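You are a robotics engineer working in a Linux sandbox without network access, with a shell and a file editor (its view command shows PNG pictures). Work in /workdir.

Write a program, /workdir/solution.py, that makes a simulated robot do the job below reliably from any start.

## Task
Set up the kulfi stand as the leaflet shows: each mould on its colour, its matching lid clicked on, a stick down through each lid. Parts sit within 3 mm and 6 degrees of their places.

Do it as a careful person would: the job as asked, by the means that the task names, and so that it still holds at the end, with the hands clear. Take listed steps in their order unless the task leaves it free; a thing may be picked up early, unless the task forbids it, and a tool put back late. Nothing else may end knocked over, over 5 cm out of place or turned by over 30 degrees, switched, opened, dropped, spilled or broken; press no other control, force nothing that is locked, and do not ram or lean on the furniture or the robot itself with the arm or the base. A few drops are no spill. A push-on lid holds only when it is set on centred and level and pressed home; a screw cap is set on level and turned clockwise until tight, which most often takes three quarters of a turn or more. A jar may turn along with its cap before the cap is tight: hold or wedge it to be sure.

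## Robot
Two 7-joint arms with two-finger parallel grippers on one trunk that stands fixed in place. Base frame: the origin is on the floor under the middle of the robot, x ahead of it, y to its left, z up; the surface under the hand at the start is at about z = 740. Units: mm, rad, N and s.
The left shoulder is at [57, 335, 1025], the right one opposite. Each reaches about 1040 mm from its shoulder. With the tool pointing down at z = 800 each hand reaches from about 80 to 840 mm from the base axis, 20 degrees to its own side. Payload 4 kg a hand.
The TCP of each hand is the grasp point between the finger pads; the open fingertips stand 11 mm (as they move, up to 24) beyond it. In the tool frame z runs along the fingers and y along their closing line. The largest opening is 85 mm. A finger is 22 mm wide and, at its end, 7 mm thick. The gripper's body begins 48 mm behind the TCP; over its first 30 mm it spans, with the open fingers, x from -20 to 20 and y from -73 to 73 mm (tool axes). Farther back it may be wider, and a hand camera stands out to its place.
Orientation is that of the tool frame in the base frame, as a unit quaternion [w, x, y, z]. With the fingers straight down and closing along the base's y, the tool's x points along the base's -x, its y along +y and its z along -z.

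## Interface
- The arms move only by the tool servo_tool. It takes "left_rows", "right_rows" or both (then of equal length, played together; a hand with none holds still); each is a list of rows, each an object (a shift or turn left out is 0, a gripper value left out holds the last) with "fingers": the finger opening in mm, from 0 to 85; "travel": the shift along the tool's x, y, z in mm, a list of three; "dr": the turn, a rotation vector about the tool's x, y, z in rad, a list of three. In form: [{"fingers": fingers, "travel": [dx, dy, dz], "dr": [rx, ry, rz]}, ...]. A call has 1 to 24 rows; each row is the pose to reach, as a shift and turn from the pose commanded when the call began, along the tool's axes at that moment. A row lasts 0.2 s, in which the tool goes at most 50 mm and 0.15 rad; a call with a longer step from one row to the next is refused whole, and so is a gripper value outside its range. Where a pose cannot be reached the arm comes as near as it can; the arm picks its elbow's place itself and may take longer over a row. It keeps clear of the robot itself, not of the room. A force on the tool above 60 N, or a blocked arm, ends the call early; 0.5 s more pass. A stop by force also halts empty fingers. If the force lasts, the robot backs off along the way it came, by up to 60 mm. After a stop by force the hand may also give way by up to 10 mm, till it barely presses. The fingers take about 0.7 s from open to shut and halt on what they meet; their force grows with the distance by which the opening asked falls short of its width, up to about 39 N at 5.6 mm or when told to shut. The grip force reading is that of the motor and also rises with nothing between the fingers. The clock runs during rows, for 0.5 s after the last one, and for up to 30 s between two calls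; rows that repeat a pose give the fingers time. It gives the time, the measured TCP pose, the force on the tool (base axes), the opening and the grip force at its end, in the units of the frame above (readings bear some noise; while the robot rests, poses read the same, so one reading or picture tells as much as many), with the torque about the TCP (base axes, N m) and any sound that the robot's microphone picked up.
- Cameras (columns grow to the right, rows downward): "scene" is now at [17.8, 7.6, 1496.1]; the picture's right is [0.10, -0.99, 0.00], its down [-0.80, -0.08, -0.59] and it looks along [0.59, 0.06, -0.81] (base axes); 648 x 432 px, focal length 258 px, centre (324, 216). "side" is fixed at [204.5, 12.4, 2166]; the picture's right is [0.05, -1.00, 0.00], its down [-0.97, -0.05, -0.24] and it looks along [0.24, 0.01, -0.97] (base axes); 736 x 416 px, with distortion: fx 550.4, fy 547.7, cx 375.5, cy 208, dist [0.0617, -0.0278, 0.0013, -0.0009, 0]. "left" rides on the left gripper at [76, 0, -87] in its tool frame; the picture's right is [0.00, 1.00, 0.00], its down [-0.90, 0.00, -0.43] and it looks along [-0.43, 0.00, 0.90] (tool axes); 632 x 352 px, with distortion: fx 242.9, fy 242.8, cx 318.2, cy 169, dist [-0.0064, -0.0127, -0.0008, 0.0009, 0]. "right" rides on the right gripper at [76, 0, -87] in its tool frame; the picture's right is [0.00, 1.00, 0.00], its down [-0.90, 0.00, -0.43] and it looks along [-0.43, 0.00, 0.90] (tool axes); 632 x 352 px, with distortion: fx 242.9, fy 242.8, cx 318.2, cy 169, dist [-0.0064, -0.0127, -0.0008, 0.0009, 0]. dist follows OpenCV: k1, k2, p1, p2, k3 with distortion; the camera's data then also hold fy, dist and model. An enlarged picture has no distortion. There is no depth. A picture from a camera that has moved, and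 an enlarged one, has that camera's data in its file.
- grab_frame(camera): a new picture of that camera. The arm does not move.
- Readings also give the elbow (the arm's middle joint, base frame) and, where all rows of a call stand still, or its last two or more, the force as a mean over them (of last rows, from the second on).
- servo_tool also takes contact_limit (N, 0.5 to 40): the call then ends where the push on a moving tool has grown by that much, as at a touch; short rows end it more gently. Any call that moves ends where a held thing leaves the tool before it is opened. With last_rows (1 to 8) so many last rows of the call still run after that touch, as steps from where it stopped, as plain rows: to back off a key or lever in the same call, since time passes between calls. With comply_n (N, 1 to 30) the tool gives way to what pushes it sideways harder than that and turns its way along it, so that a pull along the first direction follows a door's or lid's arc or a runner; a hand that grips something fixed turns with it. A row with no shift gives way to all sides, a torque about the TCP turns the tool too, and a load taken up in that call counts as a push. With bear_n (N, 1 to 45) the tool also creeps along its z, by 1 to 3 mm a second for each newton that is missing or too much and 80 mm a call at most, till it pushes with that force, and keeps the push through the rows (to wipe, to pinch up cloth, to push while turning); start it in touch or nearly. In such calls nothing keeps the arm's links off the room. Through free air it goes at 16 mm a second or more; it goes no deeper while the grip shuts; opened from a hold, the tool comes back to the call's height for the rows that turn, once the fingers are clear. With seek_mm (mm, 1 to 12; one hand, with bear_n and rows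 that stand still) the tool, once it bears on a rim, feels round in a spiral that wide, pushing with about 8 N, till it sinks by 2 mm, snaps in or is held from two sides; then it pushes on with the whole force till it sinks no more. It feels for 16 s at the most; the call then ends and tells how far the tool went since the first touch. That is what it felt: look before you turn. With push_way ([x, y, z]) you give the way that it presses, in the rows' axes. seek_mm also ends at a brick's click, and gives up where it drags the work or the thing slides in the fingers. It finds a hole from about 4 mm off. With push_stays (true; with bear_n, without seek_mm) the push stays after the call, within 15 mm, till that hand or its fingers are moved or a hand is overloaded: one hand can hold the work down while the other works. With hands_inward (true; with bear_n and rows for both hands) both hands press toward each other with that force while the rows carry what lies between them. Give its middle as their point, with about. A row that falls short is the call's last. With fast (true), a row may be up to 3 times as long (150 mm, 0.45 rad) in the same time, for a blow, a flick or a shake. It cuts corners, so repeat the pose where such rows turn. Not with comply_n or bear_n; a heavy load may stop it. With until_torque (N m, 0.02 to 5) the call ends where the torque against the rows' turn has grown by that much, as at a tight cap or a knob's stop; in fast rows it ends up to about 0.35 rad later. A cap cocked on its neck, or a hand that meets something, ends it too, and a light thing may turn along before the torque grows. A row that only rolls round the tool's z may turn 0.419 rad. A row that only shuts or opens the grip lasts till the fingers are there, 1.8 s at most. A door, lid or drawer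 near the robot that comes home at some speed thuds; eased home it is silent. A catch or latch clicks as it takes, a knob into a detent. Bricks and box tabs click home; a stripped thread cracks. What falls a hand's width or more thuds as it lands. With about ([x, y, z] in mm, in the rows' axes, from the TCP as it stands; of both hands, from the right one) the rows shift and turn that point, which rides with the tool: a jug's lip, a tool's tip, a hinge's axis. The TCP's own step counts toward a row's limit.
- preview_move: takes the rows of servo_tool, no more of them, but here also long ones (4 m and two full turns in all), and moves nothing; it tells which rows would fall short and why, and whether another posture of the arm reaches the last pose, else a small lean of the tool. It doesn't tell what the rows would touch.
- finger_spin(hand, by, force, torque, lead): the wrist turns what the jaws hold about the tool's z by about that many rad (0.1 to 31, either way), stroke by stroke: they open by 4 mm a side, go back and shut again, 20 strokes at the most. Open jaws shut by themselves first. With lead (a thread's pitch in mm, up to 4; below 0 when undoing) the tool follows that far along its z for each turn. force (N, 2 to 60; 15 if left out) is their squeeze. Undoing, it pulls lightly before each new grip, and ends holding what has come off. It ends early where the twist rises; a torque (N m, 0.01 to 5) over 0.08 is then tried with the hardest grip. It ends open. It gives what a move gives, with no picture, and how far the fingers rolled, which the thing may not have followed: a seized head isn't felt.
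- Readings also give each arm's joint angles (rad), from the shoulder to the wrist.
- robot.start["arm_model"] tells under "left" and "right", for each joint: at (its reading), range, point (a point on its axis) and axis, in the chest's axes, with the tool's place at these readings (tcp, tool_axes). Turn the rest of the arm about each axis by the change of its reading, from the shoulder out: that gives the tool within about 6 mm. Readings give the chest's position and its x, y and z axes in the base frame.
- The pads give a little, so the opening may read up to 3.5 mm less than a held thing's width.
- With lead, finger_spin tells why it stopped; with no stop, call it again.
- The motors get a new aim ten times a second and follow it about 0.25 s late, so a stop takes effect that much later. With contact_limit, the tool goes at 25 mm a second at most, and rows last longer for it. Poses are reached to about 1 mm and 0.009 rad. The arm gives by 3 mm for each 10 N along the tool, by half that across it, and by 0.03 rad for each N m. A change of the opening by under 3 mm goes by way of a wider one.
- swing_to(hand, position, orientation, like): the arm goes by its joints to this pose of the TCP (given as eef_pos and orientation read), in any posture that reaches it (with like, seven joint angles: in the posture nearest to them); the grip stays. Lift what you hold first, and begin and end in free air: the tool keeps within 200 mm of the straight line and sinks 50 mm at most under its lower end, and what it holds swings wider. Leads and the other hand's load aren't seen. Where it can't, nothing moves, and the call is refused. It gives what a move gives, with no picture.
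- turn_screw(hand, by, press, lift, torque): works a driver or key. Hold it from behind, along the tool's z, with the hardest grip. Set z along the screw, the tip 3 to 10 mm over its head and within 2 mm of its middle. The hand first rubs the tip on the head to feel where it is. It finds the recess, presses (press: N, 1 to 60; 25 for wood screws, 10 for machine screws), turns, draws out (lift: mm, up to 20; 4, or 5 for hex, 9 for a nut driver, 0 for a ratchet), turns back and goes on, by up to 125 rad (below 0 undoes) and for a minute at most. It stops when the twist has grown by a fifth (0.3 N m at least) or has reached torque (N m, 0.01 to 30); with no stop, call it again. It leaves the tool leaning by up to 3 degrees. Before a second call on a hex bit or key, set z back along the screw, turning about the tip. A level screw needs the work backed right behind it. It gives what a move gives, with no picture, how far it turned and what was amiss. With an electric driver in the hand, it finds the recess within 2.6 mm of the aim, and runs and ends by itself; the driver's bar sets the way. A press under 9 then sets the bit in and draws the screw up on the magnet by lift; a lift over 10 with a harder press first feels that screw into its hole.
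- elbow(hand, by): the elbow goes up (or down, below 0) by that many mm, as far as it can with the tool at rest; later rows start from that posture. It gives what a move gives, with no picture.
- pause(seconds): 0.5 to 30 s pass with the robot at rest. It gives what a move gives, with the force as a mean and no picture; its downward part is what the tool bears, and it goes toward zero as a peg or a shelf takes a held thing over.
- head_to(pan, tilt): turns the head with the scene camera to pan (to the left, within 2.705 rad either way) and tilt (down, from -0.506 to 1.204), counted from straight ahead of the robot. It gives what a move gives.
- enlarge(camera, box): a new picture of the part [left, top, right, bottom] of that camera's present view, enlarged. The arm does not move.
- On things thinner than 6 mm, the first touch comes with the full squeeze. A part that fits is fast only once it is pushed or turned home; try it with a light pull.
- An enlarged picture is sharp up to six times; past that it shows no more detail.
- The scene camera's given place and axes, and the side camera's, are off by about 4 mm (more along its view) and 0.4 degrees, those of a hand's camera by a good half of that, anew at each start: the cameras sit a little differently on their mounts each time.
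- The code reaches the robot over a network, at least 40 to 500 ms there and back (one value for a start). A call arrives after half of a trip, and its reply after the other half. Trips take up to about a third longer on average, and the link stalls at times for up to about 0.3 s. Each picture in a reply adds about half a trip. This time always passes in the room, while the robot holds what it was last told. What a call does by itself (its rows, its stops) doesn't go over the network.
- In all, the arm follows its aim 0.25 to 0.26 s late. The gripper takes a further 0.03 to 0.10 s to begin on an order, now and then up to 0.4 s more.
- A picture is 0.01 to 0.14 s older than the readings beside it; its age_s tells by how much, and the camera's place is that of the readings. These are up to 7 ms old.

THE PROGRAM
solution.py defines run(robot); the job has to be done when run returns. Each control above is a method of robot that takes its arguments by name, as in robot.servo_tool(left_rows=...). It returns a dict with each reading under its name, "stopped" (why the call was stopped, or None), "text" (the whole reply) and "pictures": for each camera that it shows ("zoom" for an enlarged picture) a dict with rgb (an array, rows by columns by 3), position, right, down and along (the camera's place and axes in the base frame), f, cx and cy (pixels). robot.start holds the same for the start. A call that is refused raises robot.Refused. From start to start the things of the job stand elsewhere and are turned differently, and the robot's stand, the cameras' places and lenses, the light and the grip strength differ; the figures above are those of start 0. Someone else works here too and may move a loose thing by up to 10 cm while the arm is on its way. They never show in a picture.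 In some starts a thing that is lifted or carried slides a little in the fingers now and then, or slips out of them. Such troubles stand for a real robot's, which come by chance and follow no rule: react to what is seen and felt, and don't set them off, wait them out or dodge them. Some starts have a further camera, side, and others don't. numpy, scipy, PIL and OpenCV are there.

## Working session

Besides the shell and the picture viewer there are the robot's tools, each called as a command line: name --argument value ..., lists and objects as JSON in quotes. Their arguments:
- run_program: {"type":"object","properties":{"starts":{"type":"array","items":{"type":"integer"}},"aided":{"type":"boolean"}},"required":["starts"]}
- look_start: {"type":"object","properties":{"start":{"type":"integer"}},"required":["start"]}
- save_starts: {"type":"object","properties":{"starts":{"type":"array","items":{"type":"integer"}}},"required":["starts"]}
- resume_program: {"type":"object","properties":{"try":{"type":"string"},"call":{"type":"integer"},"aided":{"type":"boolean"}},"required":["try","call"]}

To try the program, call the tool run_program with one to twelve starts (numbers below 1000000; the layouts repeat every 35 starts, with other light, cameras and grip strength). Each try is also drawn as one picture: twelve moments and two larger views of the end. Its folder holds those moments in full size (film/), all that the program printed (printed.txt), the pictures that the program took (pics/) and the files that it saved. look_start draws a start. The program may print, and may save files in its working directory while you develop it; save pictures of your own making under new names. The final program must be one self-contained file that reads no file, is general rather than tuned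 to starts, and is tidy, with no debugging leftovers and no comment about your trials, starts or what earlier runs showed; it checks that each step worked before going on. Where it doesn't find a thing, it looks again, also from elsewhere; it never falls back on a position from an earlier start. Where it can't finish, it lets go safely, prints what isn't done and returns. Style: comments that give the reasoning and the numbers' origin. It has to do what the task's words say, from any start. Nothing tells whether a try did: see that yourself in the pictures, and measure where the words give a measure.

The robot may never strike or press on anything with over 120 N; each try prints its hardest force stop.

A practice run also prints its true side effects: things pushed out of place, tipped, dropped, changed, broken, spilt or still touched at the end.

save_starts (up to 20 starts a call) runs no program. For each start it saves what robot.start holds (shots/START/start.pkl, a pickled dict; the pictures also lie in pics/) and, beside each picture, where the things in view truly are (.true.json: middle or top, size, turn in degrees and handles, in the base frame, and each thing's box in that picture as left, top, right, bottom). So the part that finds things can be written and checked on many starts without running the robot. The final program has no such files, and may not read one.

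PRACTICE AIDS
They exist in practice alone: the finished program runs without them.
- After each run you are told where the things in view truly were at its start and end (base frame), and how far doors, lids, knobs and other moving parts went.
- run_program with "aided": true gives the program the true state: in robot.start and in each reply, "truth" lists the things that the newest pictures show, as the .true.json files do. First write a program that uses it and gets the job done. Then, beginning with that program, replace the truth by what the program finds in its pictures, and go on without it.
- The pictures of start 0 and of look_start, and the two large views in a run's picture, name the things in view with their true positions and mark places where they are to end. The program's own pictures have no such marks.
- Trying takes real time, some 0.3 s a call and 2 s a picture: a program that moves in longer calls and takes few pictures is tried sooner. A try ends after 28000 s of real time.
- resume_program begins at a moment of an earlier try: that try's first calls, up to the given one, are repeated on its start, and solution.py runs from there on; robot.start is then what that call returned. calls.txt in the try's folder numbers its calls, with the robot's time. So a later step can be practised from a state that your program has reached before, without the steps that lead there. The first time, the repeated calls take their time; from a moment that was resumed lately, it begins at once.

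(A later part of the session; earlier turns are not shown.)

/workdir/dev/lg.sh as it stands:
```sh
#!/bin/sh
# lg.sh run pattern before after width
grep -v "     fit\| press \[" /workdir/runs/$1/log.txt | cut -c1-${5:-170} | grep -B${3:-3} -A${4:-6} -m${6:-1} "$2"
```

run_program --starts '[0,4,5,6,7,8,9,16]' --aided true

```text
start 0: the program ran to its end; ended at 895 s after 489 calls; force stops 0; side effects: none; picture: runs/017_start0/film.png
truly, at the start (base frame, mm): kulfi stand middle [451.0, 3.0, 775.0], turned 174.0 degrees; white mould holder middle [624.0, 367.0, 754.0], turned 12.0 degrees; orange kulfi mould middle [713.0, 51.0, 782.0], turned 173.0 degrees; bamboo stick middle [532.0, 249.0, 817.0], turned -78.0 degrees; green kulfi mould middle [645.0, -367.0, 782.0], turned 161.0 degrees; bamboo stick middle [606.0, 265.0, 817.0], turned -78.0 degrees; pink kulfi mould middle [490.0, -129.0, 782.0], turned -41.0 degrees; bamboo stick middle [681.0, 280.0, 817.0], turned -78.0 degrees; blue kulfi mould middle [580.0, -166.0, 792.0], turned 9.0 degrees; bamboo stick middle [755.0, 296.0, 817.0], turned -78.0 degrees; orange mould lid middle [823.0, -264.0, 750.0], turned -80.0 degrees; green mould lid middle [441.0, -207.0, 759.0], turned -118.0 degrees; pink mould lid middle [708.0, -262.0, 760.0], turned 71.0 degrees; blue mould lid middle [420.0, -294.0, 750.0], turned 46.0 degrees; kulfi parts board middle [633.0, 323.0, 759.0], turned -78.0 degrees; kulfi parts board middle [607.0, -250.0, 749.0], turned -83.0 degrees
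truly, at the end (base frame, mm): kulfi stand middle [451.0, 3.0, 775.0], turned 174.0 degrees; white mould holder middle [451.0, 3.0, 801.0], turned -7.0 degrees; orange kulfi mould middle [543.0, -8.0, 793.0], turned 171.0 degrees; bamboo stick middle [542.0, -9.0, 822.0], turned -109.0 degrees; green kulfi mould middle [482.0, -1.0, 793.0], turned 162.0 degrees; bamboo stick middle [481.0, -1.0, 822.0], turned -76.0 degrees; pink kulfi mould middle [420.0, 5.0, 793.0], turned -137.0 degrees; bamboo stick middle [421.0, 5.0, 822.0], turned -78.0 degrees; blue kulfi mould middle [358.0, 14.0, 793.0], turned 6.0 degrees; bamboo stick middle [359.0, 15.0, 822.0], turned -74.0 degrees; orange mould lid middle [543.0, -8.0, 838.0], turned -78.0 degrees; green mould lid middle [482.0, -1.0, 838.0], turned -127.0 degrees; pink mould lid middle [420.0, 5.0, 838.0], turned 115.0 degrees; blue mould lid middle [358.0, 14.0, 838.0], turned 49.0 degrees
The left arm was stopped: stopped in row 13 (left hand): the held thing left the tool; the commanded pose is now the measured one.
The pink lid has been moved.
The left arm was stopped: chaos: the held thing left the tool.
The kulfi stand is set up.
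calls 489 pics 125 real 740 cpu 90

start 4: the program ran to its end; ended at 597 s after 324 calls; force stops 0; side effects: none; picture: runs/017_start4/film.png
truly, at the start (base frame, mm): kulfi stand middle [575.0, 50.0, 775.0], turned -90.0 degrees; white mould holder middle [605.0, 376.0, 754.0], turned 14.0 degrees; orange kulfi mould middle [669.0, 58.0, 782.0], turned -142.0 degrees; bamboo stick middle [518.0, 254.0, 817.0], turned -76.0 degrees; green kulfi mould middle [405.0, -40.0, 782.0], turned -107.0 degrees; bamboo stick middle [591.0, 273.0, 817.0], turned -76.0 degrees; pink kulfi mould middle [535.0, -190.0, 792.0], turned 125.0 degrees; bamboo stick middle [665.0, 291.0, 817.0], turned -76.0 degrees; blue kulfi mould middle [411.0, -202.0, 757.0], turned 105.0 degrees; bamboo stick middle [739.0, 309.0, 817.0], turned -76.0 degrees; orange mould lid middle [568.0, -294.0, 760.0], turned -159.0 degrees; green mould lid middle [726.0, -386.0, 750.0], turned -138.0 degrees; pink mould lid middle [478.0, -338.0, 760.0], turned 29.0 degrees; blue mould lid middle [683.0, -50.0, 750.0], turned 3.0 degrees; kulfi parts board middle [616.0, 332.0, 759.0], turned -76.0 degrees; kulfi parts board middle [618.0, -255.0, 749.0], turned -82.0 degrees
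truly, at the end (base frame, mm): kulfi stand middle [575.0, 50.0, 775.0], turned -90.0 degrees; white mould holder middle [552.0, 240.0, 769.0], turned 77.0 degrees; orange kulfi mould middle [669.0, 58.0, 782.0], turned -142.0 degrees; bamboo stick middle [518.0, 254.0, 817.0], turned -76.0 degrees; green kulfi mould middle [405.0, -40.0, 782.0], turned -107.0 degrees; bamboo stick middle [594.0, 273.0, 817.0], turned -62.0 degrees; pink kulfi mould middle [535.0, -190.0, 792.0], turned 125.0 degrees; bamboo stick middle [665.0, 291.0, 817.0], turned -76.0 degrees; blue kulfi mould middle [411.0, -202.0, 757.0], turned 105.0 degrees; bamboo stick middle [739.0, 309.0, 817.0], turned -76.0 degrees; orange mould lid middle [568.0, -294.0, 760.0], turned -159.0 degrees; green mould lid middle [726.0, -386.0, 750.0], turned -138.0 degrees; pink mould lid middle [478.0, -338.0, 760.0], turned 29.0 degrees; blue mould lid middle [683.0, -50.0, 750.0], turned 3.0 degrees
The left arm was stopped: chaos: the held thing left the tool.
The fingers closed badly on the holder.
The fingers closed badly on the holder.
The fingers closed badly on the holder.
The fingers closed badly on the holder.
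The fingers closed badly on the holder.
The fingers closed badly on the holder.
The fingers closed badly on the holder.
The fingers closed badly on the holder.
Not done: holder, orange mould, green mould, pink mould, blue mould, orange lid, green lid, pink lid, blue lid, stick for the orange mould, stick for the green mould, stick for the pink mould, stick for the blue mould.
calls 324 pics 105 real 487 cpu 108

start 5: the program ran to its end; ended at 883 s after 562 calls; force stops 0; side effects: none; picture: runs/017_start5/film.png
truly, at the start (base frame, mm): kulfi stand middle [542.0, 100.0, 775.0], turned 4.0 degrees; white mould holder middle [699.0, 364.0, 754.0], turned 13.0 degrees; orange kulfi mould middle [508.0, -187.0, 782.0], turned -35.0 degrees; bamboo stick middle [610.0, 244.0, 817.0], turned -77.0 degrees; green kulfi mould middle [626.0, -271.0, 792.0], turned 59.0 degrees; bamboo stick middle [684.0, 261.0, 817.0], turned -77.0 degrees; pink kulfi mould middle [727.0, -340.0, 782.0], turned 31.0 degrees; bamboo stick middle [758.0, 278.0, 817.0], turned -77.0 degrees; blue kulfi mould middle [710.0, -219.0, 792.0], turned 8.0 degrees; bamboo stick middle [832.0, 295.0, 817.0], turned -77.0 degrees; orange mould lid middle [636.0, -345.0, 758.0], turned 64.0 degrees; green mould lid middle [869.0, -265.0, 760.0], turned 97.0 degrees; pink mould lid middle [656.0, -44.0, 750.0], turned 80.0 degrees; blue mould lid middle [550.0, -335.0, 756.0], turned 5.0 degrees; kulfi parts board middle [708.0, -233.0, 749.0], turned -81.0 degrees; kulfi parts board middle [710.0, 320.0, 759.0], turned -77.0 degrees
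truly, at the end (base frame, mm): kulfi stand middle [542.0, 100.0, 775.0], turned 4.0 degrees; white mould holder middle [542.0, 100.0, 801.0], turned 4.0 degrees; orange kulfi mould middle [450.0, 93.0, 793.0], turned -157.0 degrees; bamboo stick middle [450.0, 93.0, 822.0], turned -74.0 degrees; green kulfi mould middle [511.0, 98.0, 793.0], turned 105.0 degrees; bamboo stick middle [510.0, 98.0, 822.0], turned -83.0 degrees; pink kulfi mould middle [574.0, 102.0, 793.0], turned 44.0 degrees; bamboo stick middle [574.0, 101.0, 822.0], turned -74.0 degrees; blue kulfi mould middle [634.0, 106.0, 793.0], turned 41.0 degrees; bamboo stick middle [634.0, 106.0, 822.0], turned -153.0 degrees; orange mould lid middle [450.0, 93.0, 838.0], turned -38.0 degrees; green mould lid middle [511.0, 98.0, 838.0], turned 163.0 degrees; pink mould lid middle [574.0, 102.0, 838.0], turned 88.0 degrees; blue mould lid middle [634.0, 106.0, 838.0], turned 143.0 degrees
The left arm was stopped: chaos: the held thing left the tool.
The right arm was stopped: chaos: the held thing left the tool.
The right arm was stopped: chaos: the held thing left the tool.
The blue mould has been moved.
The right arm was stopped: chaos: the held thing left the tool.
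The right arm was stopped: chaos: the held thing left the tool.
The kulfi stand is set up.
calls 562 pics 152 real 788 cpu 115

start 6: the program ran to its end; ended at 1243 s after 802 calls; force stops 0; side effects: none; picture: runs/017_start6/film.png
truly, at the start (base frame, mm): kulfi stand middle [483.0, 93.0, 775.0], turned 8.0 degrees; white mould holder middle [655.0, 364.0, 754.0], turned 12.0 degrees; orange kulfi mould middle [766.0, -352.0, 782.0], turned -125.0 degrees; bamboo stick middle [564.0, 245.0, 817.0], turned -78.0 degrees; green kulfi mould middle [449.0, -227.0, 782.0], turned -54.0 degrees; bamboo stick middle [638.0, 261.0, 817.0], turned -78.0 degrees; pink kulfi mould middle [529.0, -164.0, 792.0], turned -146.0 degrees; bamboo stick middle [712.0, 277.0, 817.0], turned -78.0 degrees; blue kulfi mould middle [739.0, -259.0, 792.0], turned 94.0 degrees; bamboo stick middle [787.0, 293.0, 817.0], turned -78.0 degrees; orange mould lid middle [590.0, -376.0, 750.0], turned 138.0 degrees; green mould lid middle [768.0, -102.0, 756.0], turned -122.0 degrees; pink mould lid middle [508.0, -59.0, 750.0], turned 52.0 degrees; blue mould lid middle [670.0, -76.0, 750.0], turned 165.0 degrees; kulfi parts board middle [663.0, -229.0, 749.0], turned -81.0 degrees; kulfi parts board middle [664.0, 320.0, 759.0], turned -78.0 degrees
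truly, at the end (base frame, mm): kulfi stand middle [483.0, 93.0, 775.0], turned 8.0 degrees; white mould holder middle [484.0, 93.0, 801.0], turned 8.0 degrees; orange kulfi mould middle [392.0, 81.0, 793.0], turned -129.0 degrees; bamboo stick middle [391.0, 81.0, 822.0], turned -80.0 degrees; green kulfi mould middle [453.0, 89.0, 793.0], turned -57.0 degrees; bamboo stick middle [452.0, 88.0, 823.0], turned 177.0 degrees; pink kulfi mould middle [514.0, 97.0, 793.0], turned -142.0 degrees; bamboo stick middle [514.0, 96.0, 822.0], turned -119.0 degrees; blue kulfi mould middle [575.0, 105.0, 793.0], turned 99.0 degrees; bamboo stick middle [575.0, 105.0, 823.0], turned -82.0 degrees; orange mould lid middle [392.0, 81.0, 838.0], turned 167.0 degrees; green mould lid middle [453.0, 89.0, 838.0], turned -60.0 degrees; pink mould lid middle [514.0, 97.0, 838.0], turned 47.0 degrees; blue mould lid middle [575.0, 105.0, 838.0], turned 163.0 degrees
The right arm was stopped: chaos: the held thing left the tool.
The left arm was stopped: chaos: the held thing left the tool.
The stick for the green mould cannot be set down as it is held.
The fingers closed badly on the stick for the green mould.
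The left arm was stopped: chaos: the held thing left the tool.
The kulfi stand is set up.
calls 802 pics 164 real 980 cpu 125

start 7: the program ran to its end; ended at 631 s after 333 calls; force stops 0; side effects: none; picture: runs/017_start7/film.png
truly, at the start (base frame, mm): kulfi stand middle [581.0, -30.0, 775.0], turned -12.0 degrees; white mould holder middle [626.0, 276.0, 754.0], turned 11.0 degrees; orange kulfi mould middle [733.0, -273.0, 792.0], turned -166.0 degrees; bamboo stick middle [533.0, 158.0, 817.0], turned -79.0 degrees; green kulfi mould middle [563.0, -250.0, 792.0], turned 17.0 degrees; bamboo stick middle [608.0, 173.0, 817.0], turned -79.0 degrees; pink kulfi mould middle [684.0, -149.0, 783.0], turned 62.0 degrees; bamboo stick middle [682.0, 188.0, 817.0], turned -79.0 degrees; blue kulfi mould middle [500.0, -476.0, 783.0], turned -22.0 degrees; bamboo stick middle [757.0, 202.0, 817.0], turned -79.0 degrees; orange mould lid middle [396.0, -196.0, 750.0], turned -26.0 degrees; green mould lid middle [640.0, -435.0, 750.0], turned 115.0 degrees; pink mould lid middle [478.0, -183.0, 750.0], turned -81.0 degrees; blue mould lid middle [759.0, -419.0, 750.0], turned -20.0 degrees; kulfi parts board middle [588.0, -315.0, 749.0], turned -80.0 degrees; kulfi parts board middle [635.0, 232.0, 759.0], turned -79.0 degrees
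truly, at the end (base frame, mm): kulfi stand middle [581.0, -30.0, 775.0], turned -12.0 degrees; white mould holder middle [590.0, 89.0, 744.0], turned 6.0 degrees; orange kulfi mould middle [733.0, -273.0, 792.0], turned -166.0 degrees; bamboo stick middle [533.0, 158.0, 817.0], turned -79.0 degrees; green kulfi mould middle [563.0, -250.0, 792.0], turned 17.0 degrees; bamboo stick middle [608.0, 173.0, 817.0], turned -79.0 degrees; pink kulfi mould middle [684.0, -149.0, 783.0], turned 62.0 degrees; bamboo stick middle [682.0, 188.0, 817.0], turned -79.0 degrees; blue kulfi mould middle [500.0, -476.0, 783.0], turned -22.0 degrees; bamboo stick middle [757.0, 203.0, 817.0], turned -79.0 degrees; orange mould lid middle [396.0, -196.0, 750.0], turned -26.0 degrees; green mould lid middle [640.0, -435.0, 750.0], turned 115.0 degrees; pink mould lid middle [478.0, -183.0, 750.0], turned -81.0 degrees; blue mould lid middle [759.0, -419.0, 750.0], turned -20.0 degrees
The left arm was stopped: chaos: the held thing left the tool.
The fingers closed badly on the holder.
The fingers closed badly on the holder.
The fingers closed badly on the holder.
The fingers closed badly on the holder.
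The fingers closed badly on the holder.
The fingers closed badly on the holder.
The fingers closed badly on the holder.
The fingers closed badly on the holder.
Not done: holder, orange mould, green mould, pink mould, blue mould, orange lid, green lid, pink lid, blue lid, stick for the orange mould, stick for the green mould, stick for the pink mould, stick for the blue mould.
calls 333 pics 93 real 503 cpu 116

start 8: the program ran to its end; ended at 810 s after 585 calls; force stops 0; side effects: none; picture: runs/017_start8/film.png
truly, at the start (base frame, mm): kulfi stand middle [490.0, 90.0, 775.0], turned 172.0 degrees; white mould holder middle [602.0, 364.0, 754.0], turned 14.0 degrees; orange kulfi mould middle [479.0, -283.0, 792.0], turned 10.0 degrees; bamboo stick middle [514.0, 243.0, 817.0], turned -76.0 degrees; green kulfi mould middle [529.0, -108.0, 782.0], turned 139.0 degrees; bamboo stick middle [588.0, 261.0, 817.0], turned -76.0 degrees; pink kulfi mould middle [823.0, -266.0, 782.0], turned 19.0 degrees; bamboo stick middle [662.0, 279.0, 817.0], turned -76.0 degrees; blue kulfi mould middle [569.0, -365.0, 783.0], turned -103.0 degrees; bamboo stick middle [736.0, 296.0, 817.0], turned -76.0 degrees; orange mould lid middle [722.0, -245.0, 760.0], turned 30.0 degrees; green mould lid middle [665.0, -42.0, 750.0], turned 2.0 degrees; pink mould lid middle [413.0, -79.0, 750.0], turned -36.0 degrees; blue mould lid middle [462.0, -338.0, 759.0], turned -74.0 degrees; kulfi parts board middle [613.0, 320.0, 759.0], turned -76.0 degrees; kulfi parts board middle [601.0, -248.0, 749.0], turned -84.0 degrees
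truly, at the end (base frame, mm): kulfi stand middle [490.0, 90.0, 775.0], turned 172.0 degrees; white mould holder middle [490.0, 91.0, 801.0], turned -8.0 degrees; orange kulfi mould middle [583.0, 77.0, 793.0], turned 52.0 degrees; bamboo stick middle [583.0, 76.0, 822.0], turned -76.0 degrees; green kulfi mould middle [520.0, 86.0, 793.0], turned 140.0 degrees; bamboo stick middle [520.0, 86.0, 823.0], turned 88.0 degrees; pink kulfi mould middle [459.0, 95.0, 793.0], turned 15.0 degrees; bamboo stick middle [460.0, 95.0, 823.0], turned -77.0 degrees; blue kulfi mould middle [398.0, 103.0, 793.0], turned -104.0 degrees; bamboo stick middle [398.0, 104.0, 822.0], turned -75.0 degrees; orange mould lid middle [583.0, 77.0, 838.0], turned -31.0 degrees; green mould lid middle [520.0, 86.0, 838.0], turned 2.0 degrees; pink mould lid middle [459.0, 95.0, 838.0], turned -36.0 degrees; blue mould lid middle [398.0, 103.0, 838.0], turned -78.0 degrees
The right arm was stopped: chaos: the held thing left the tool.
The left arm was stopped: chaos: the held thing left the tool.
The kulfi stand is set up.
calls 585 pics 118 real 683 cpu 68

start 9: the program ran to its end; ended at 970 s after 585 calls; force stops 0; side effects: none; picture: runs/017_start9/film.png
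truly, at the start (base frame, mm): kulfi stand middle [575.0, -50.0, 775.0], turned -90.0 degrees; white mould holder middle [605.0, 264.0, 754.0], turned 12.0 degrees; orange kulfi mould middle [693.0, -435.0, 782.0], turned -15.0 degrees; bamboo stick middle [514.0, 146.0, 817.0], turned -78.0 degrees; green kulfi mould middle [460.0, -295.0, 792.0], turned -30.0 degrees; bamboo stick middle [588.0, 161.0, 817.0], turned -78.0 degrees; pink kulfi mould middle [697.0, -63.0, 782.0], turned 49.0 degrees; bamboo stick middle [662.0, 177.0, 817.0], turned -78.0 degrees; blue kulfi mould middle [545.0, -326.0, 792.0], turned -24.0 degrees; bamboo stick middle [736.0, 193.0, 817.0], turned -78.0 degrees; orange mould lid middle [523.0, -436.0, 760.0], turned 143.0 degrees; green mould lid middle [784.0, -340.0, 759.0], turned -119.0 degrees; pink mould lid middle [710.0, -147.0, 750.0], turned -111.0 degrees; blue mould lid middle [662.0, -356.0, 760.0], turned -78.0 degrees; kulfi parts board middle [615.0, -320.0, 749.0], turned -78.0 degrees; kulfi parts board middle [614.0, 220.0, 759.0], turned -78.0 degrees
truly, at the end (base frame, mm): kulfi stand middle [575.0, -50.0, 775.0], turned -90.0 degrees; white mould holder middle [575.0, -50.0, 801.0], turned -90.0 degrees; orange kulfi mould middle [575.0, 44.0, 793.0], turned -32.0 degrees; bamboo stick middle [574.0, 44.0, 823.0], turned -79.0 degrees; green kulfi mould middle [576.0, -19.0, 793.0], turned -30.0 degrees; bamboo stick middle [576.0, -18.0, 822.0], turned -118.0 degrees; pink kulfi mould middle [576.0, -81.0, 793.0], turned 94.0 degrees; bamboo stick middle [576.0, -80.0, 823.0], turned -138.0 degrees; blue kulfi mould middle [574.0, -143.0, 793.0], turned -25.0 degrees; bamboo stick middle [633.0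, -45.0, 743.0], turned 176.0 degrees; orange mould lid middle [575.0, 44.0, 838.0], turned -21.0 degrees; green mould lid middle [576.0, -19.0, 838.0], turned -43.0 degrees; pink mould lid middle [576.0, -81.0, 838.0], turned -87.0 degrees; blue mould lid middle [574.0, -143.0, 838.0], turned -80.0 degrees
The left arm was stopped: chaos: the held thing left the tool.
There is no way to grip the stick for the blue mould.
There is no way to grip the stick for the blue mould.
There is no way to grip the stick for the blue mould.
There is no way to grip the stick for the blue mould.
There is no way to grip the stick for the blue mould.
There is no way to grip the stick for the blue mould.
There is no way to grip the stick for the blue mould.
There is no way to grip the stick for the blue mould.
Not done: stick for the blue mould.
calls 585 pics 160 real 814 cpu 129

start 16: the program ran to its end; ended at 807 s after 563 calls; force stops 0; side effects: none; picture: runs/017_start16/film.png
truly, at the start (base frame, mm): kulfi stand middle [575.0, 150.0, 775.0], turned -90.0 degrees; white mould holder middle [605.0, 476.0, 754.0], turned 12.0 degrees; orange kulfi mould middle [437.0, 134.0, 782.0], turned -73.0 degrees; bamboo stick middle [514.0, 357.0, 817.0], turned -78.0 degrees; green kulfi mould middle [707.0, 91.0, 782.0], turned -24.0 degrees; bamboo stick middle [588.0, 373.0, 817.0], turned -78.0 degrees; pink kulfi mould middle [445.0, -20.0, 757.0], turned -169.0 degrees; bamboo stick middle [663.0, 389.0, 817.0], turned -78.0 degrees; blue kulfi mould middle [707.0, 25.0, 782.0], turned 88.0 degrees; bamboo stick middle [737.0, 405.0, 817.0], turned -78.0 degrees; orange mould lid middle [645.0, -126.0, 760.0], turned 64.0 degrees; green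 mould lid middle [779.0, -192.0, 756.0], turned -105.0 degrees; pink mould lid middle [831.0, -109.0, 750.0], turned -11.0 degrees; blue mould lid middle [553.0, -265.0, 750.0], turned 174.0 degrees; kulfi parts board middle [615.0, -120.0, 749.0], turned -78.0 degrees; kulfi parts board middle [615.0, 432.0, 759.0], turned -78.0 degrees
truly, at the end (base frame, mm): kulfi stand middle [575.0, 150.0, 775.0], turned -90.0 degrees; white mould holder middle [575.0, 150.0, 801.0], turned 90.0 degrees; orange kulfi mould middle [574.0, 242.0, 793.0], turned -77.0 degrees; bamboo stick middle [574.0, 243.0, 822.0], turned -78.0 degrees; green kulfi mould middle [574.0, 180.0, 793.0], turned -37.0 degrees; bamboo stick middle [574.0, 179.0, 822.0], turned -146.0 degrees; pink kulfi mould middle [575.0, 119.0, 793.0], turned 117.0 degrees; bamboo stick middle [576.0, 120.0, 822.0], turned -77.0 degrees; blue kulfi mould middle [576.0, 56.0, 793.0], turned 46.0 degrees; bamboo stick middle [575.0, 56.0, 822.0], turned -20.0 degrees; orange mould lid middle [574.0, 242.0, 838.0], turned 78.0 degrees; green mould lid middle [574.0, 180.0, 838.0], turned -23.0 degrees; pink mould lid middle [575.0, 119.0, 838.0], turned 31.0 degrees; blue mould lid middle [576.0, 56.0, 838.0], turned -177.0 degrees; kulfi parts board middle [615.0, 432.0, 759.0], turned -78.0 degrees
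The left arm was stopped: chaos: the held thing left the tool.
The right arm was stopped: chaos: the held thing left the tool.
The left arm was stopped: chaos: the held thing left the tool.
The kulfi stand is set up.
calls 563 pics 130 real 721 cpu 107
```

```bash
cd /workdir; dev/lg.sh 017_start4 "CHAOS" 0 16 150; echo; dev/lg.sh 017_start7 "CHAOS" 0 16 150; echo; dev/lg.sh 017_start6 "cannot be set down" 12 40 150
```

```text
[50 t92] CHAOS drop holder [533.6 178.8 928.5]
[51 t94]   grip 0 -> 0.0 F [ 0.1  0.3 -0.5]
[51 t94] PRINT The left arm was stopped: chaos: the held thing left the tool.
[57 t100] SURVEY 54 missing ['holder'] [('stand', 575, 51, 751, 0), ('leaflet', 780, 68, 740, 0), ('board wit', 615, 334, 750, 0), ('board wit', 617, 
[64 t117] FOUND holder [552.4 240.9 768.3] tilt 32  ERR [ 0.4  0.9 -0.7] tilt 32
[69 t133]   seen holder [552.1 240.6 768.8] tilt 32  ERR [ 0.1  0.6 -0.2] tilt 32
[74 t139]   last look [-0.6  0.1 -0. ]
[77 t142]   settle err [0.7 0.3 0. ] [-0.1  0.4  0. ]
[78 t144]   sink to 807.1 at 807.3 touched False F [-1.1  0.1 -0.1]
[79 t146]   grip 0 -> 0.1 F [-0.5  0.3  0.1]
[80 t148]   grip 72.0 -> 72.4 F [0.  1.  0.1]
[81 t150] PRINT The fingers closed badly on the holder.
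[91 t167] SURVEY 88 missing ['holder'] [('stand', 575, 51, 751, 0), ('leaflet', 780, 68, 740, 0), ('board wit', 614, 334, 750, 0), ('board wit', 617, 
[98 t184] FOUND holder [554.  240.3 767.4] tilt 24  ERR [ 2.   0.3 -1.6] tilt 32
[101 t192]   seen holder [556.1 237.2 769.9] tilt 24  ERR [ 4.1 -2.8  0.9] tilt 32
[106 t202]   seen holder [552.1 240.7 768.3] tilt 30  ERR [ 0.1  0.7 -0.7] tilt 32
[109 t206]   last look [-0.7 -0.2 -0. ]

[58 t108] CHAOS drop holder [574.4  49.6 929. ]
[59 t110]   grip 0 -> 0.0 F [-0.1 -0.5 -0.3]
[59 t110] PRINT The left arm was stopped: chaos: the held thing left the tool.
[66 t117] SURVEY 63 missing [] [('stand', 581, -29, 751, 0), ('leaflet', 786, -41, 740, 0), ('board wit', 634, 229, 750, 0), ('board wit', 588, -314, 
[72 t136] FOUND holder [582.5 104.4 749.6] tilt 11  ERR [ 0.5  0.4 -0.4] tilt 12
[75 t145]   seen holder [582.5 104.5 749. ] tilt 12  ERR [ 0.5  0.5 -1. ] tilt 12
[80 t151]   last look [ 0.5  0.1 -0. ]
[81 t153]   settle err [-0.4  0.2 -1.1] [-0.   0.1  0.1]
[82 t155]   sink to 777.4 at 777.4 touched False F [-0.5 -0.1 -0.5]
[83 t157]   grip 0 -> 0.0 F [ 0.6  0.3 -1.2]
[84 t159]   grip 72.0 -> 72.7 F [-0.2  0.6  0.3]
[85 t161] PRINT The fingers closed badly on the holder.
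[95 t172] SURVEY 92 missing [] [('stand', 581, -29, 751, 0), ('leaflet', 786, -41, 740, 0), ('board wit', 636, 233, 750, 0), ('board wit', 588, -314, 
[101 t190] FOUND holder [586.3 103.9 748.9] tilt 10  ERR [ 0.3 -0.1 -0.1] tilt 11
[105 t200]   seen holder [586.4 104.  748.3] tilt 11  ERR [ 0.4 -0.  -0.7] tilt 11
[110 t207]   last look [ 0.3  0.3 -0. ]
[113 t211]   settle err [ 0.5 -0.5 -0.2] [ 0.1 -0.2  0.2]

[419 t594]   !! servo_tool None thud, thud [ 515.6  193.2 1032.9] [ 330.9 -559.7 1060.4]
[419 t594] CHAOS drop stick for the green mould [ 515.6  193.2 1032.9]
[420 t596]   grip 0 -> 0.0 F [-0.9  0.   0.4]
[420 t596] PRINT The left arm was stopped: chaos: the held thing left the tool.
[427 t602] SURVEY 424 missing [] [('stand', 483, 92, 751, 0), ('leaflet', 820, 49, 740, 0), ('board wit', 665, 319, 750, 0), ('board wit', 662, -228, 
[434 t618] FOUND stick for the green mould [468.8 186.9 750.1] tilt 94  ERR [-1.2 -1.1  2.1] tilt 94
[441 t636]   seen stick for the green mould [470.3 188.1 750.1] tilt 94  ERR [0.3 0.1 2.1] tilt 94
[444 t641]   last look [ 1.7 -0.1 -0. ]
[445 t642]   settle err [ 0.4 -0.5  0.1] [-0.1  0.1  0.1]
[446 t644]   sink to 766.5 at 766.6 touched False F [-0.9 -0.2  1.7]
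[447 t646]   grip 0 -> 5.8 F [ 0.1  0.  -0.8]
[449 t649] FETCHED stick for the green mould right lean 90 cost 5.1 [-5.4  0.  20.6] wayside [356.2 328.5 743. ] tilt 90
[449 t649] PRINT The stick for the green mould cannot be set down as it is held.
[458 t658] SURVEY 455 missing [] [('stand', 483, 92, 751, 0), ('leaflet', 820, 49, 740, 0), ('board wit', 665, 319, 750, 0), ('board wit', 662, -228, 
[463 t672]   sink to 809.0 at 810.1 touched False F [-1.5  0.1  1.9]
[464 t674]   grip 16.0 -> 15.9 F [0.7 0.4 0.2]
[476 t696] FOUND stick for the green mould [389.4 269.5 743. ] tilt 90  ERR [ 0.4 -0.5  0. ] tilt 90
[483 t715]   seen stick for the green mould [389.6 270.5 742.9] tilt 90  ERR [ 0.6  0.5 -0.1] tilt 90
[489 t724]   last look [ 0.8 -0.8 -0. ]
[490 t726]   settle err [-0.  -0.2 -0.5] [ 0.  -0.1  0. ]
[491 t727]   sink to 765.2 at 766.4 touched True F [0.  0.3 0.5]
[492 t729]   grip 0 -> 6.0 F [-0.5  0.5  0. ]
[493 t730] FETCHED stick for the green mould right lean 60 cost 8.9 [-17.2   0.   17.4] wayside [356.2 328.5 743. ] tilt 90
[495 t734]   sink to 760.7 at 766.2 touched True F [-0.2  0.7  0.8]
[496 t736]   grip 12.0 -> 12.2 F [ 0.2 -0.3 -0.1]
[506 t756] FOUND stick for the green mould [387.9 270.  743. ] tilt 90  ERR [ 0.9 -0.   0. ] tilt 90
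[512 t770]   seen stick for the green mould [388.3 270.6 742.8] tilt 90  ERR [ 1.3  0.6 -0.2] tilt 90
[519 t786]   last look [-1.1 -0.9 -0. ]
[520 t787]   settle err [ 0.1 -0.2  1.4] [-0.3 -0.2  0. ]
[521 t789]   sink to 763.3 at 764.1 touched True F [ 0.3 -0.3  0.6]
[522 t791]   grip 0 -> 6.1 F [-0.5 -1.   1.2]
[523 t792] FETCHED stick for the green mould right lean 90 cost 5.4 [-20.6   0.   21.1] wayside [356.2 328.5 743. ] tilt 90
[528 t804]   sink to 758.1 at 764.4 touched True F [1.2 0.  1.2]
[529 t806]   grip 16.0 -> 15.8 F [-1.   0.3  0.5]
[540 t827] FOUND stick for the green mould [389.3 270.6 743. ] tilt 90  ERR [-0.7  0.6  0. ] tilt 90
[548 t844]   seen stick for the green mould [390.  270.2 742.6] tilt 91  ERR [-0.   0.2 -0.4] tilt 90
[552 t848]   last look [ 0.1 -0.1  0. ]
[553 t849]   settle err [-0.2 -0.3  1.2] [ 0.2 -0.3  0.1]
[554 t850]   sink to 765.7 at 768.1 touched False F [ 0.3  0.1 -1.2]
[555 t852]   grip 0 -> 0.1 F [-0.8  0.5  4.3]
[556 t854]   grip 22.0 -> 22.2 F [-0.7 -0.3 -0.2]
[558 t856] PRINT The fingers closed badly on the stick for the green mould.
[565 t864] SURVEY 562 missing [] [('stand', 483, 92, 751, 0), ('leaflet', 820, 49, 740, 0), ('board wit', 665, 319, 750, 0), ('board wit', 662, -228, 
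[572 t880] FOUND stick for the green mould [386.8 269.7 743. ] tilt 90  ERR [-1.2  0.7  0. ] tilt 90
[579 t896]   seen stick for the green mould [386.9 269.7 742.3] tilt 92  ERR [-1.1  0.7 -0.7] tilt 90
[584 t901]   last look [ 0.6 -0.3  0. ]
[586 t903]   settle err [-0.   0.   0.4] [-0.1 -0.1 -0.2]
[587 t904]   sink to 766.3 at 766.3 touched False F [0.4 0.  2.1]
[588 t906]   grip 0 -> 6.2 F [1.7 1.2 2.6]
[590 t908] FETCHED stick for the green mould right lean 60 cost 3.3 [-3.3  0.  23.9] 
[596 t920]   in hand [-3.2  0.5 26. ] lean 61.5 -0.4  ERR [-0.6  0.8 -0.6] tilt 1
[602 t926]   settle err [0.1 0.1 0.1] [ 0.  -0.1  0.1]
[604 t933]   sink to 870.6 at 881.4 touched True F [-0.7  0.1  0.8]
```

```bash
cd /workdir/dev; ls; wc -l p*.py; cat build.sh; ls /workdir; ls /workdir/tries 2>/dev/null | tail -20
```

```text
build.sh
col.py
ed.py
fit1.py
g.py
lg.sh
lib.py
old013
old015
p1_base.py
p1b_dims.py
p2_vision.py
p3_arm.py
p4_scene.py
p5_plan.py
p6_job.py
p9_dev.py
show.py
t1.py
t10.py
t11.py
t2.py
t3.py
t4.py
t5.py
t6.py
t7.py
t8.py
t9.py
x0.py
x_collect.py
x_fine.py
x_phys.py
x_side.py
   104 p1_base.py
    27 p1b_dims.py
   528 p2_vision.py
   250 p3_arm.py
   341 p4_scene.py
   267 p5_plan.py
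   612 p6_job.py
    91 p9_dev.py
  2220 total
#!/bin/sh
cd /workdir/dev
cat p1_base.py p1b_dims.py p2_vision.py p3_arm.py p4_scene.py p5_plan.py p6_job.py > ../solution.py
[ "$1" = final ] || sed "s/@CHAOS@/$1/" p9_dev.py >> ../solution.py
python3 -m py_compile ../solution.py && wc -l ../solution.py
__pycache__
dev
mont.py
pics
runs
shots
solution.py
start0
```

```bash
cd /workdir/dev; cat p1_base.py p1b_dims.py
```

```text
import itertools
from functools import lru_cache

import cv2
import numpy as np
from scipy.ndimage import gaussian_filter1d, map_coordinates
from scipy.spatial import ConvexHull
from scipy.spatial.transform import Rotation

UP = np.array([0.0, 0.0, 1.0])
TAU = 2 * np.pi


class Trouble(Exception):
    """A step did not work out; the caller looks at the table afresh."""


# ---------------------------------------------------------------------------
# Poses
# ---------------------------------------------------------------------------

def unit(v):
    v = np.asarray(v, float)
    return v / np.maximum(np.linalg.norm(v, axis=-1, keepdims=True), 1e-12)


def turn(rotvec):
    return Rotation.from_rotvec(rotvec).as_matrix()


def rotvec_of(R):
    return Rotation.from_matrix(R).as_rotvec()


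def swing(a, b):
    """Rotation vector of the shortest turn from direction a to direction b."""
    c = np.cross(a, b)
    s = np.linalg.norm(c)
    if s < 1e-9:
        return np.zeros(3) if np.dot(a, b) > 0 else np.pi * unit(np.cross(a, [0.6, 0.8, 0.1]))
    return c / s * np.arctan2(s, np.dot(a, b))


def angle_between(a, b):
    return float(np.arccos(np.clip(np.dot(unit(a), unit(b)), -1, 1)))


def wrap(a):
    return (a + np.pi) % TAU - np.pi


class Pose:
    """A place p and axes R (columns); a * b chains them, a(points) maps points."""

    def __init__(self, p=(0, 0, 0), R=None):
        self.p = np.array(p, float)
        self.R = np.eye(3) if R is None else np.array(R, float)

    def __mul__(self, other):
        return Pose(self(other.p), self.R @ other.R)

    def __call__(self, points):
        return np.asarray(points, float) @ self.R.T + self.p

    def inverse(self):
        return Pose(-self.R.T @ self.p, self.R.T)

    def shifted(self, by):
        return Pose(self.p + by, self.R)

    def raised(self, by):
        return self.shifted(by * UP)

    @property
    def axis(self):
        return self.R[:, 2]

    @property
    def yaw(self):
        return float(np.arctan2(self.R[1, 0], self.R[0, 0]))

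    @property
    def tilt(self):
        return angle_between(self.axis, UP)


def level(p, yaw=0.0):
    return Pose(p, turn(yaw * UP))


def along(p, axis):
    """Pose of a round thing with its foot at p and this axis."""
    return Pose(p, turn(swing(UP, unit(axis))))


def pointing_down(heading):
    """Tool axes with the fingers down and the hand camera looking along heading."""
    return turn(heading * UP) @ np.diag([-1.0, 1.0, -1.0])


def lean_and_heading(R):
    lean = swing(-UP, R[:, 2])
    x = turn(-lean) @ R[:, 0]
    return lean, np.arctan2(-x[1], -x[0])
# ---------------------------------------------------------------------------
# The set's dimensions (mm), measured in calibrated close-ups. Lengths and
# widths of plates (_L, _W) are halves, counted from the middle.
# ---------------------------------------------------------------------------

TABLE = 740.0
TABLE_X, TABLE_Y = (200.0, 1030.0), (-760.0, 760.0)   # where things are looked for
COLOURS = ("orange", "green", "pink", "blue")   # in their order along the stand
SEATS = (-93.0, -31.0, 31.0, 93.0)
STAND_L, STAND_W, STAND_T = 148.0, 45.0, 10.7
STRIPE_L, STRIPE_W = 43.0, 19.75
RING_R, RING_H = 19.0, 4.0
POST_X, POST_R, POST_H, PIN_R, PIN_TOP = 133.0, 8.0, 46.3, 3.5, 60.3
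HOLDER_L, HOLDER_W, HOLDER_T = 146.0, 28.0, 4.0
HOLE_R, PIN_HOLE_R = 20.35, 4.6
MOULD_H, MOULD_R, MOULD_FOOT_R, MOULD_MOUTH_R, MOULD_CONE_H = 85.0, 21.4, 11.85, 19.65, 74.2
MOULD_SLOPE = np.arctan((MOULD_R - MOULD_FOOT_R) / MOULD_CONE_H)
LID_R, LID_H, LID_MOUTH_R = 25.13, 12.0, 22.5
COLLAR_R, COLLAR_MOUTH_R, COLLAR_TOP = 7.5, 5.75, 21.0
LID_SEAT = 76.5      # of a clicked lid's lower rim above the mould's foot
STICK_R, STICK_LENGTH = 3.0, 135.0
STICK_SEAT = 4.3     # of a stick's tip above the mould's foot
BOARD_W, BOARD_L, BOARD_T = 90.0, 155.0, 10.0
BOARD_ROW = (-114.0, -38.0, 38.0, 114.0)   # sockets for sticks on one board, rings on the other
SOCKET_X, SOCKET_R, SOCKET_H = 51.5, 11.0, 28.0
BOARD_RING_X, BOARD_RING_R, BOARD_RING_H = -50.5, 21.0, 8.0
LEAFLET_W, LEAFLET_H, LEAFLET_BACK = 210.0, 265.0, 130.0
```

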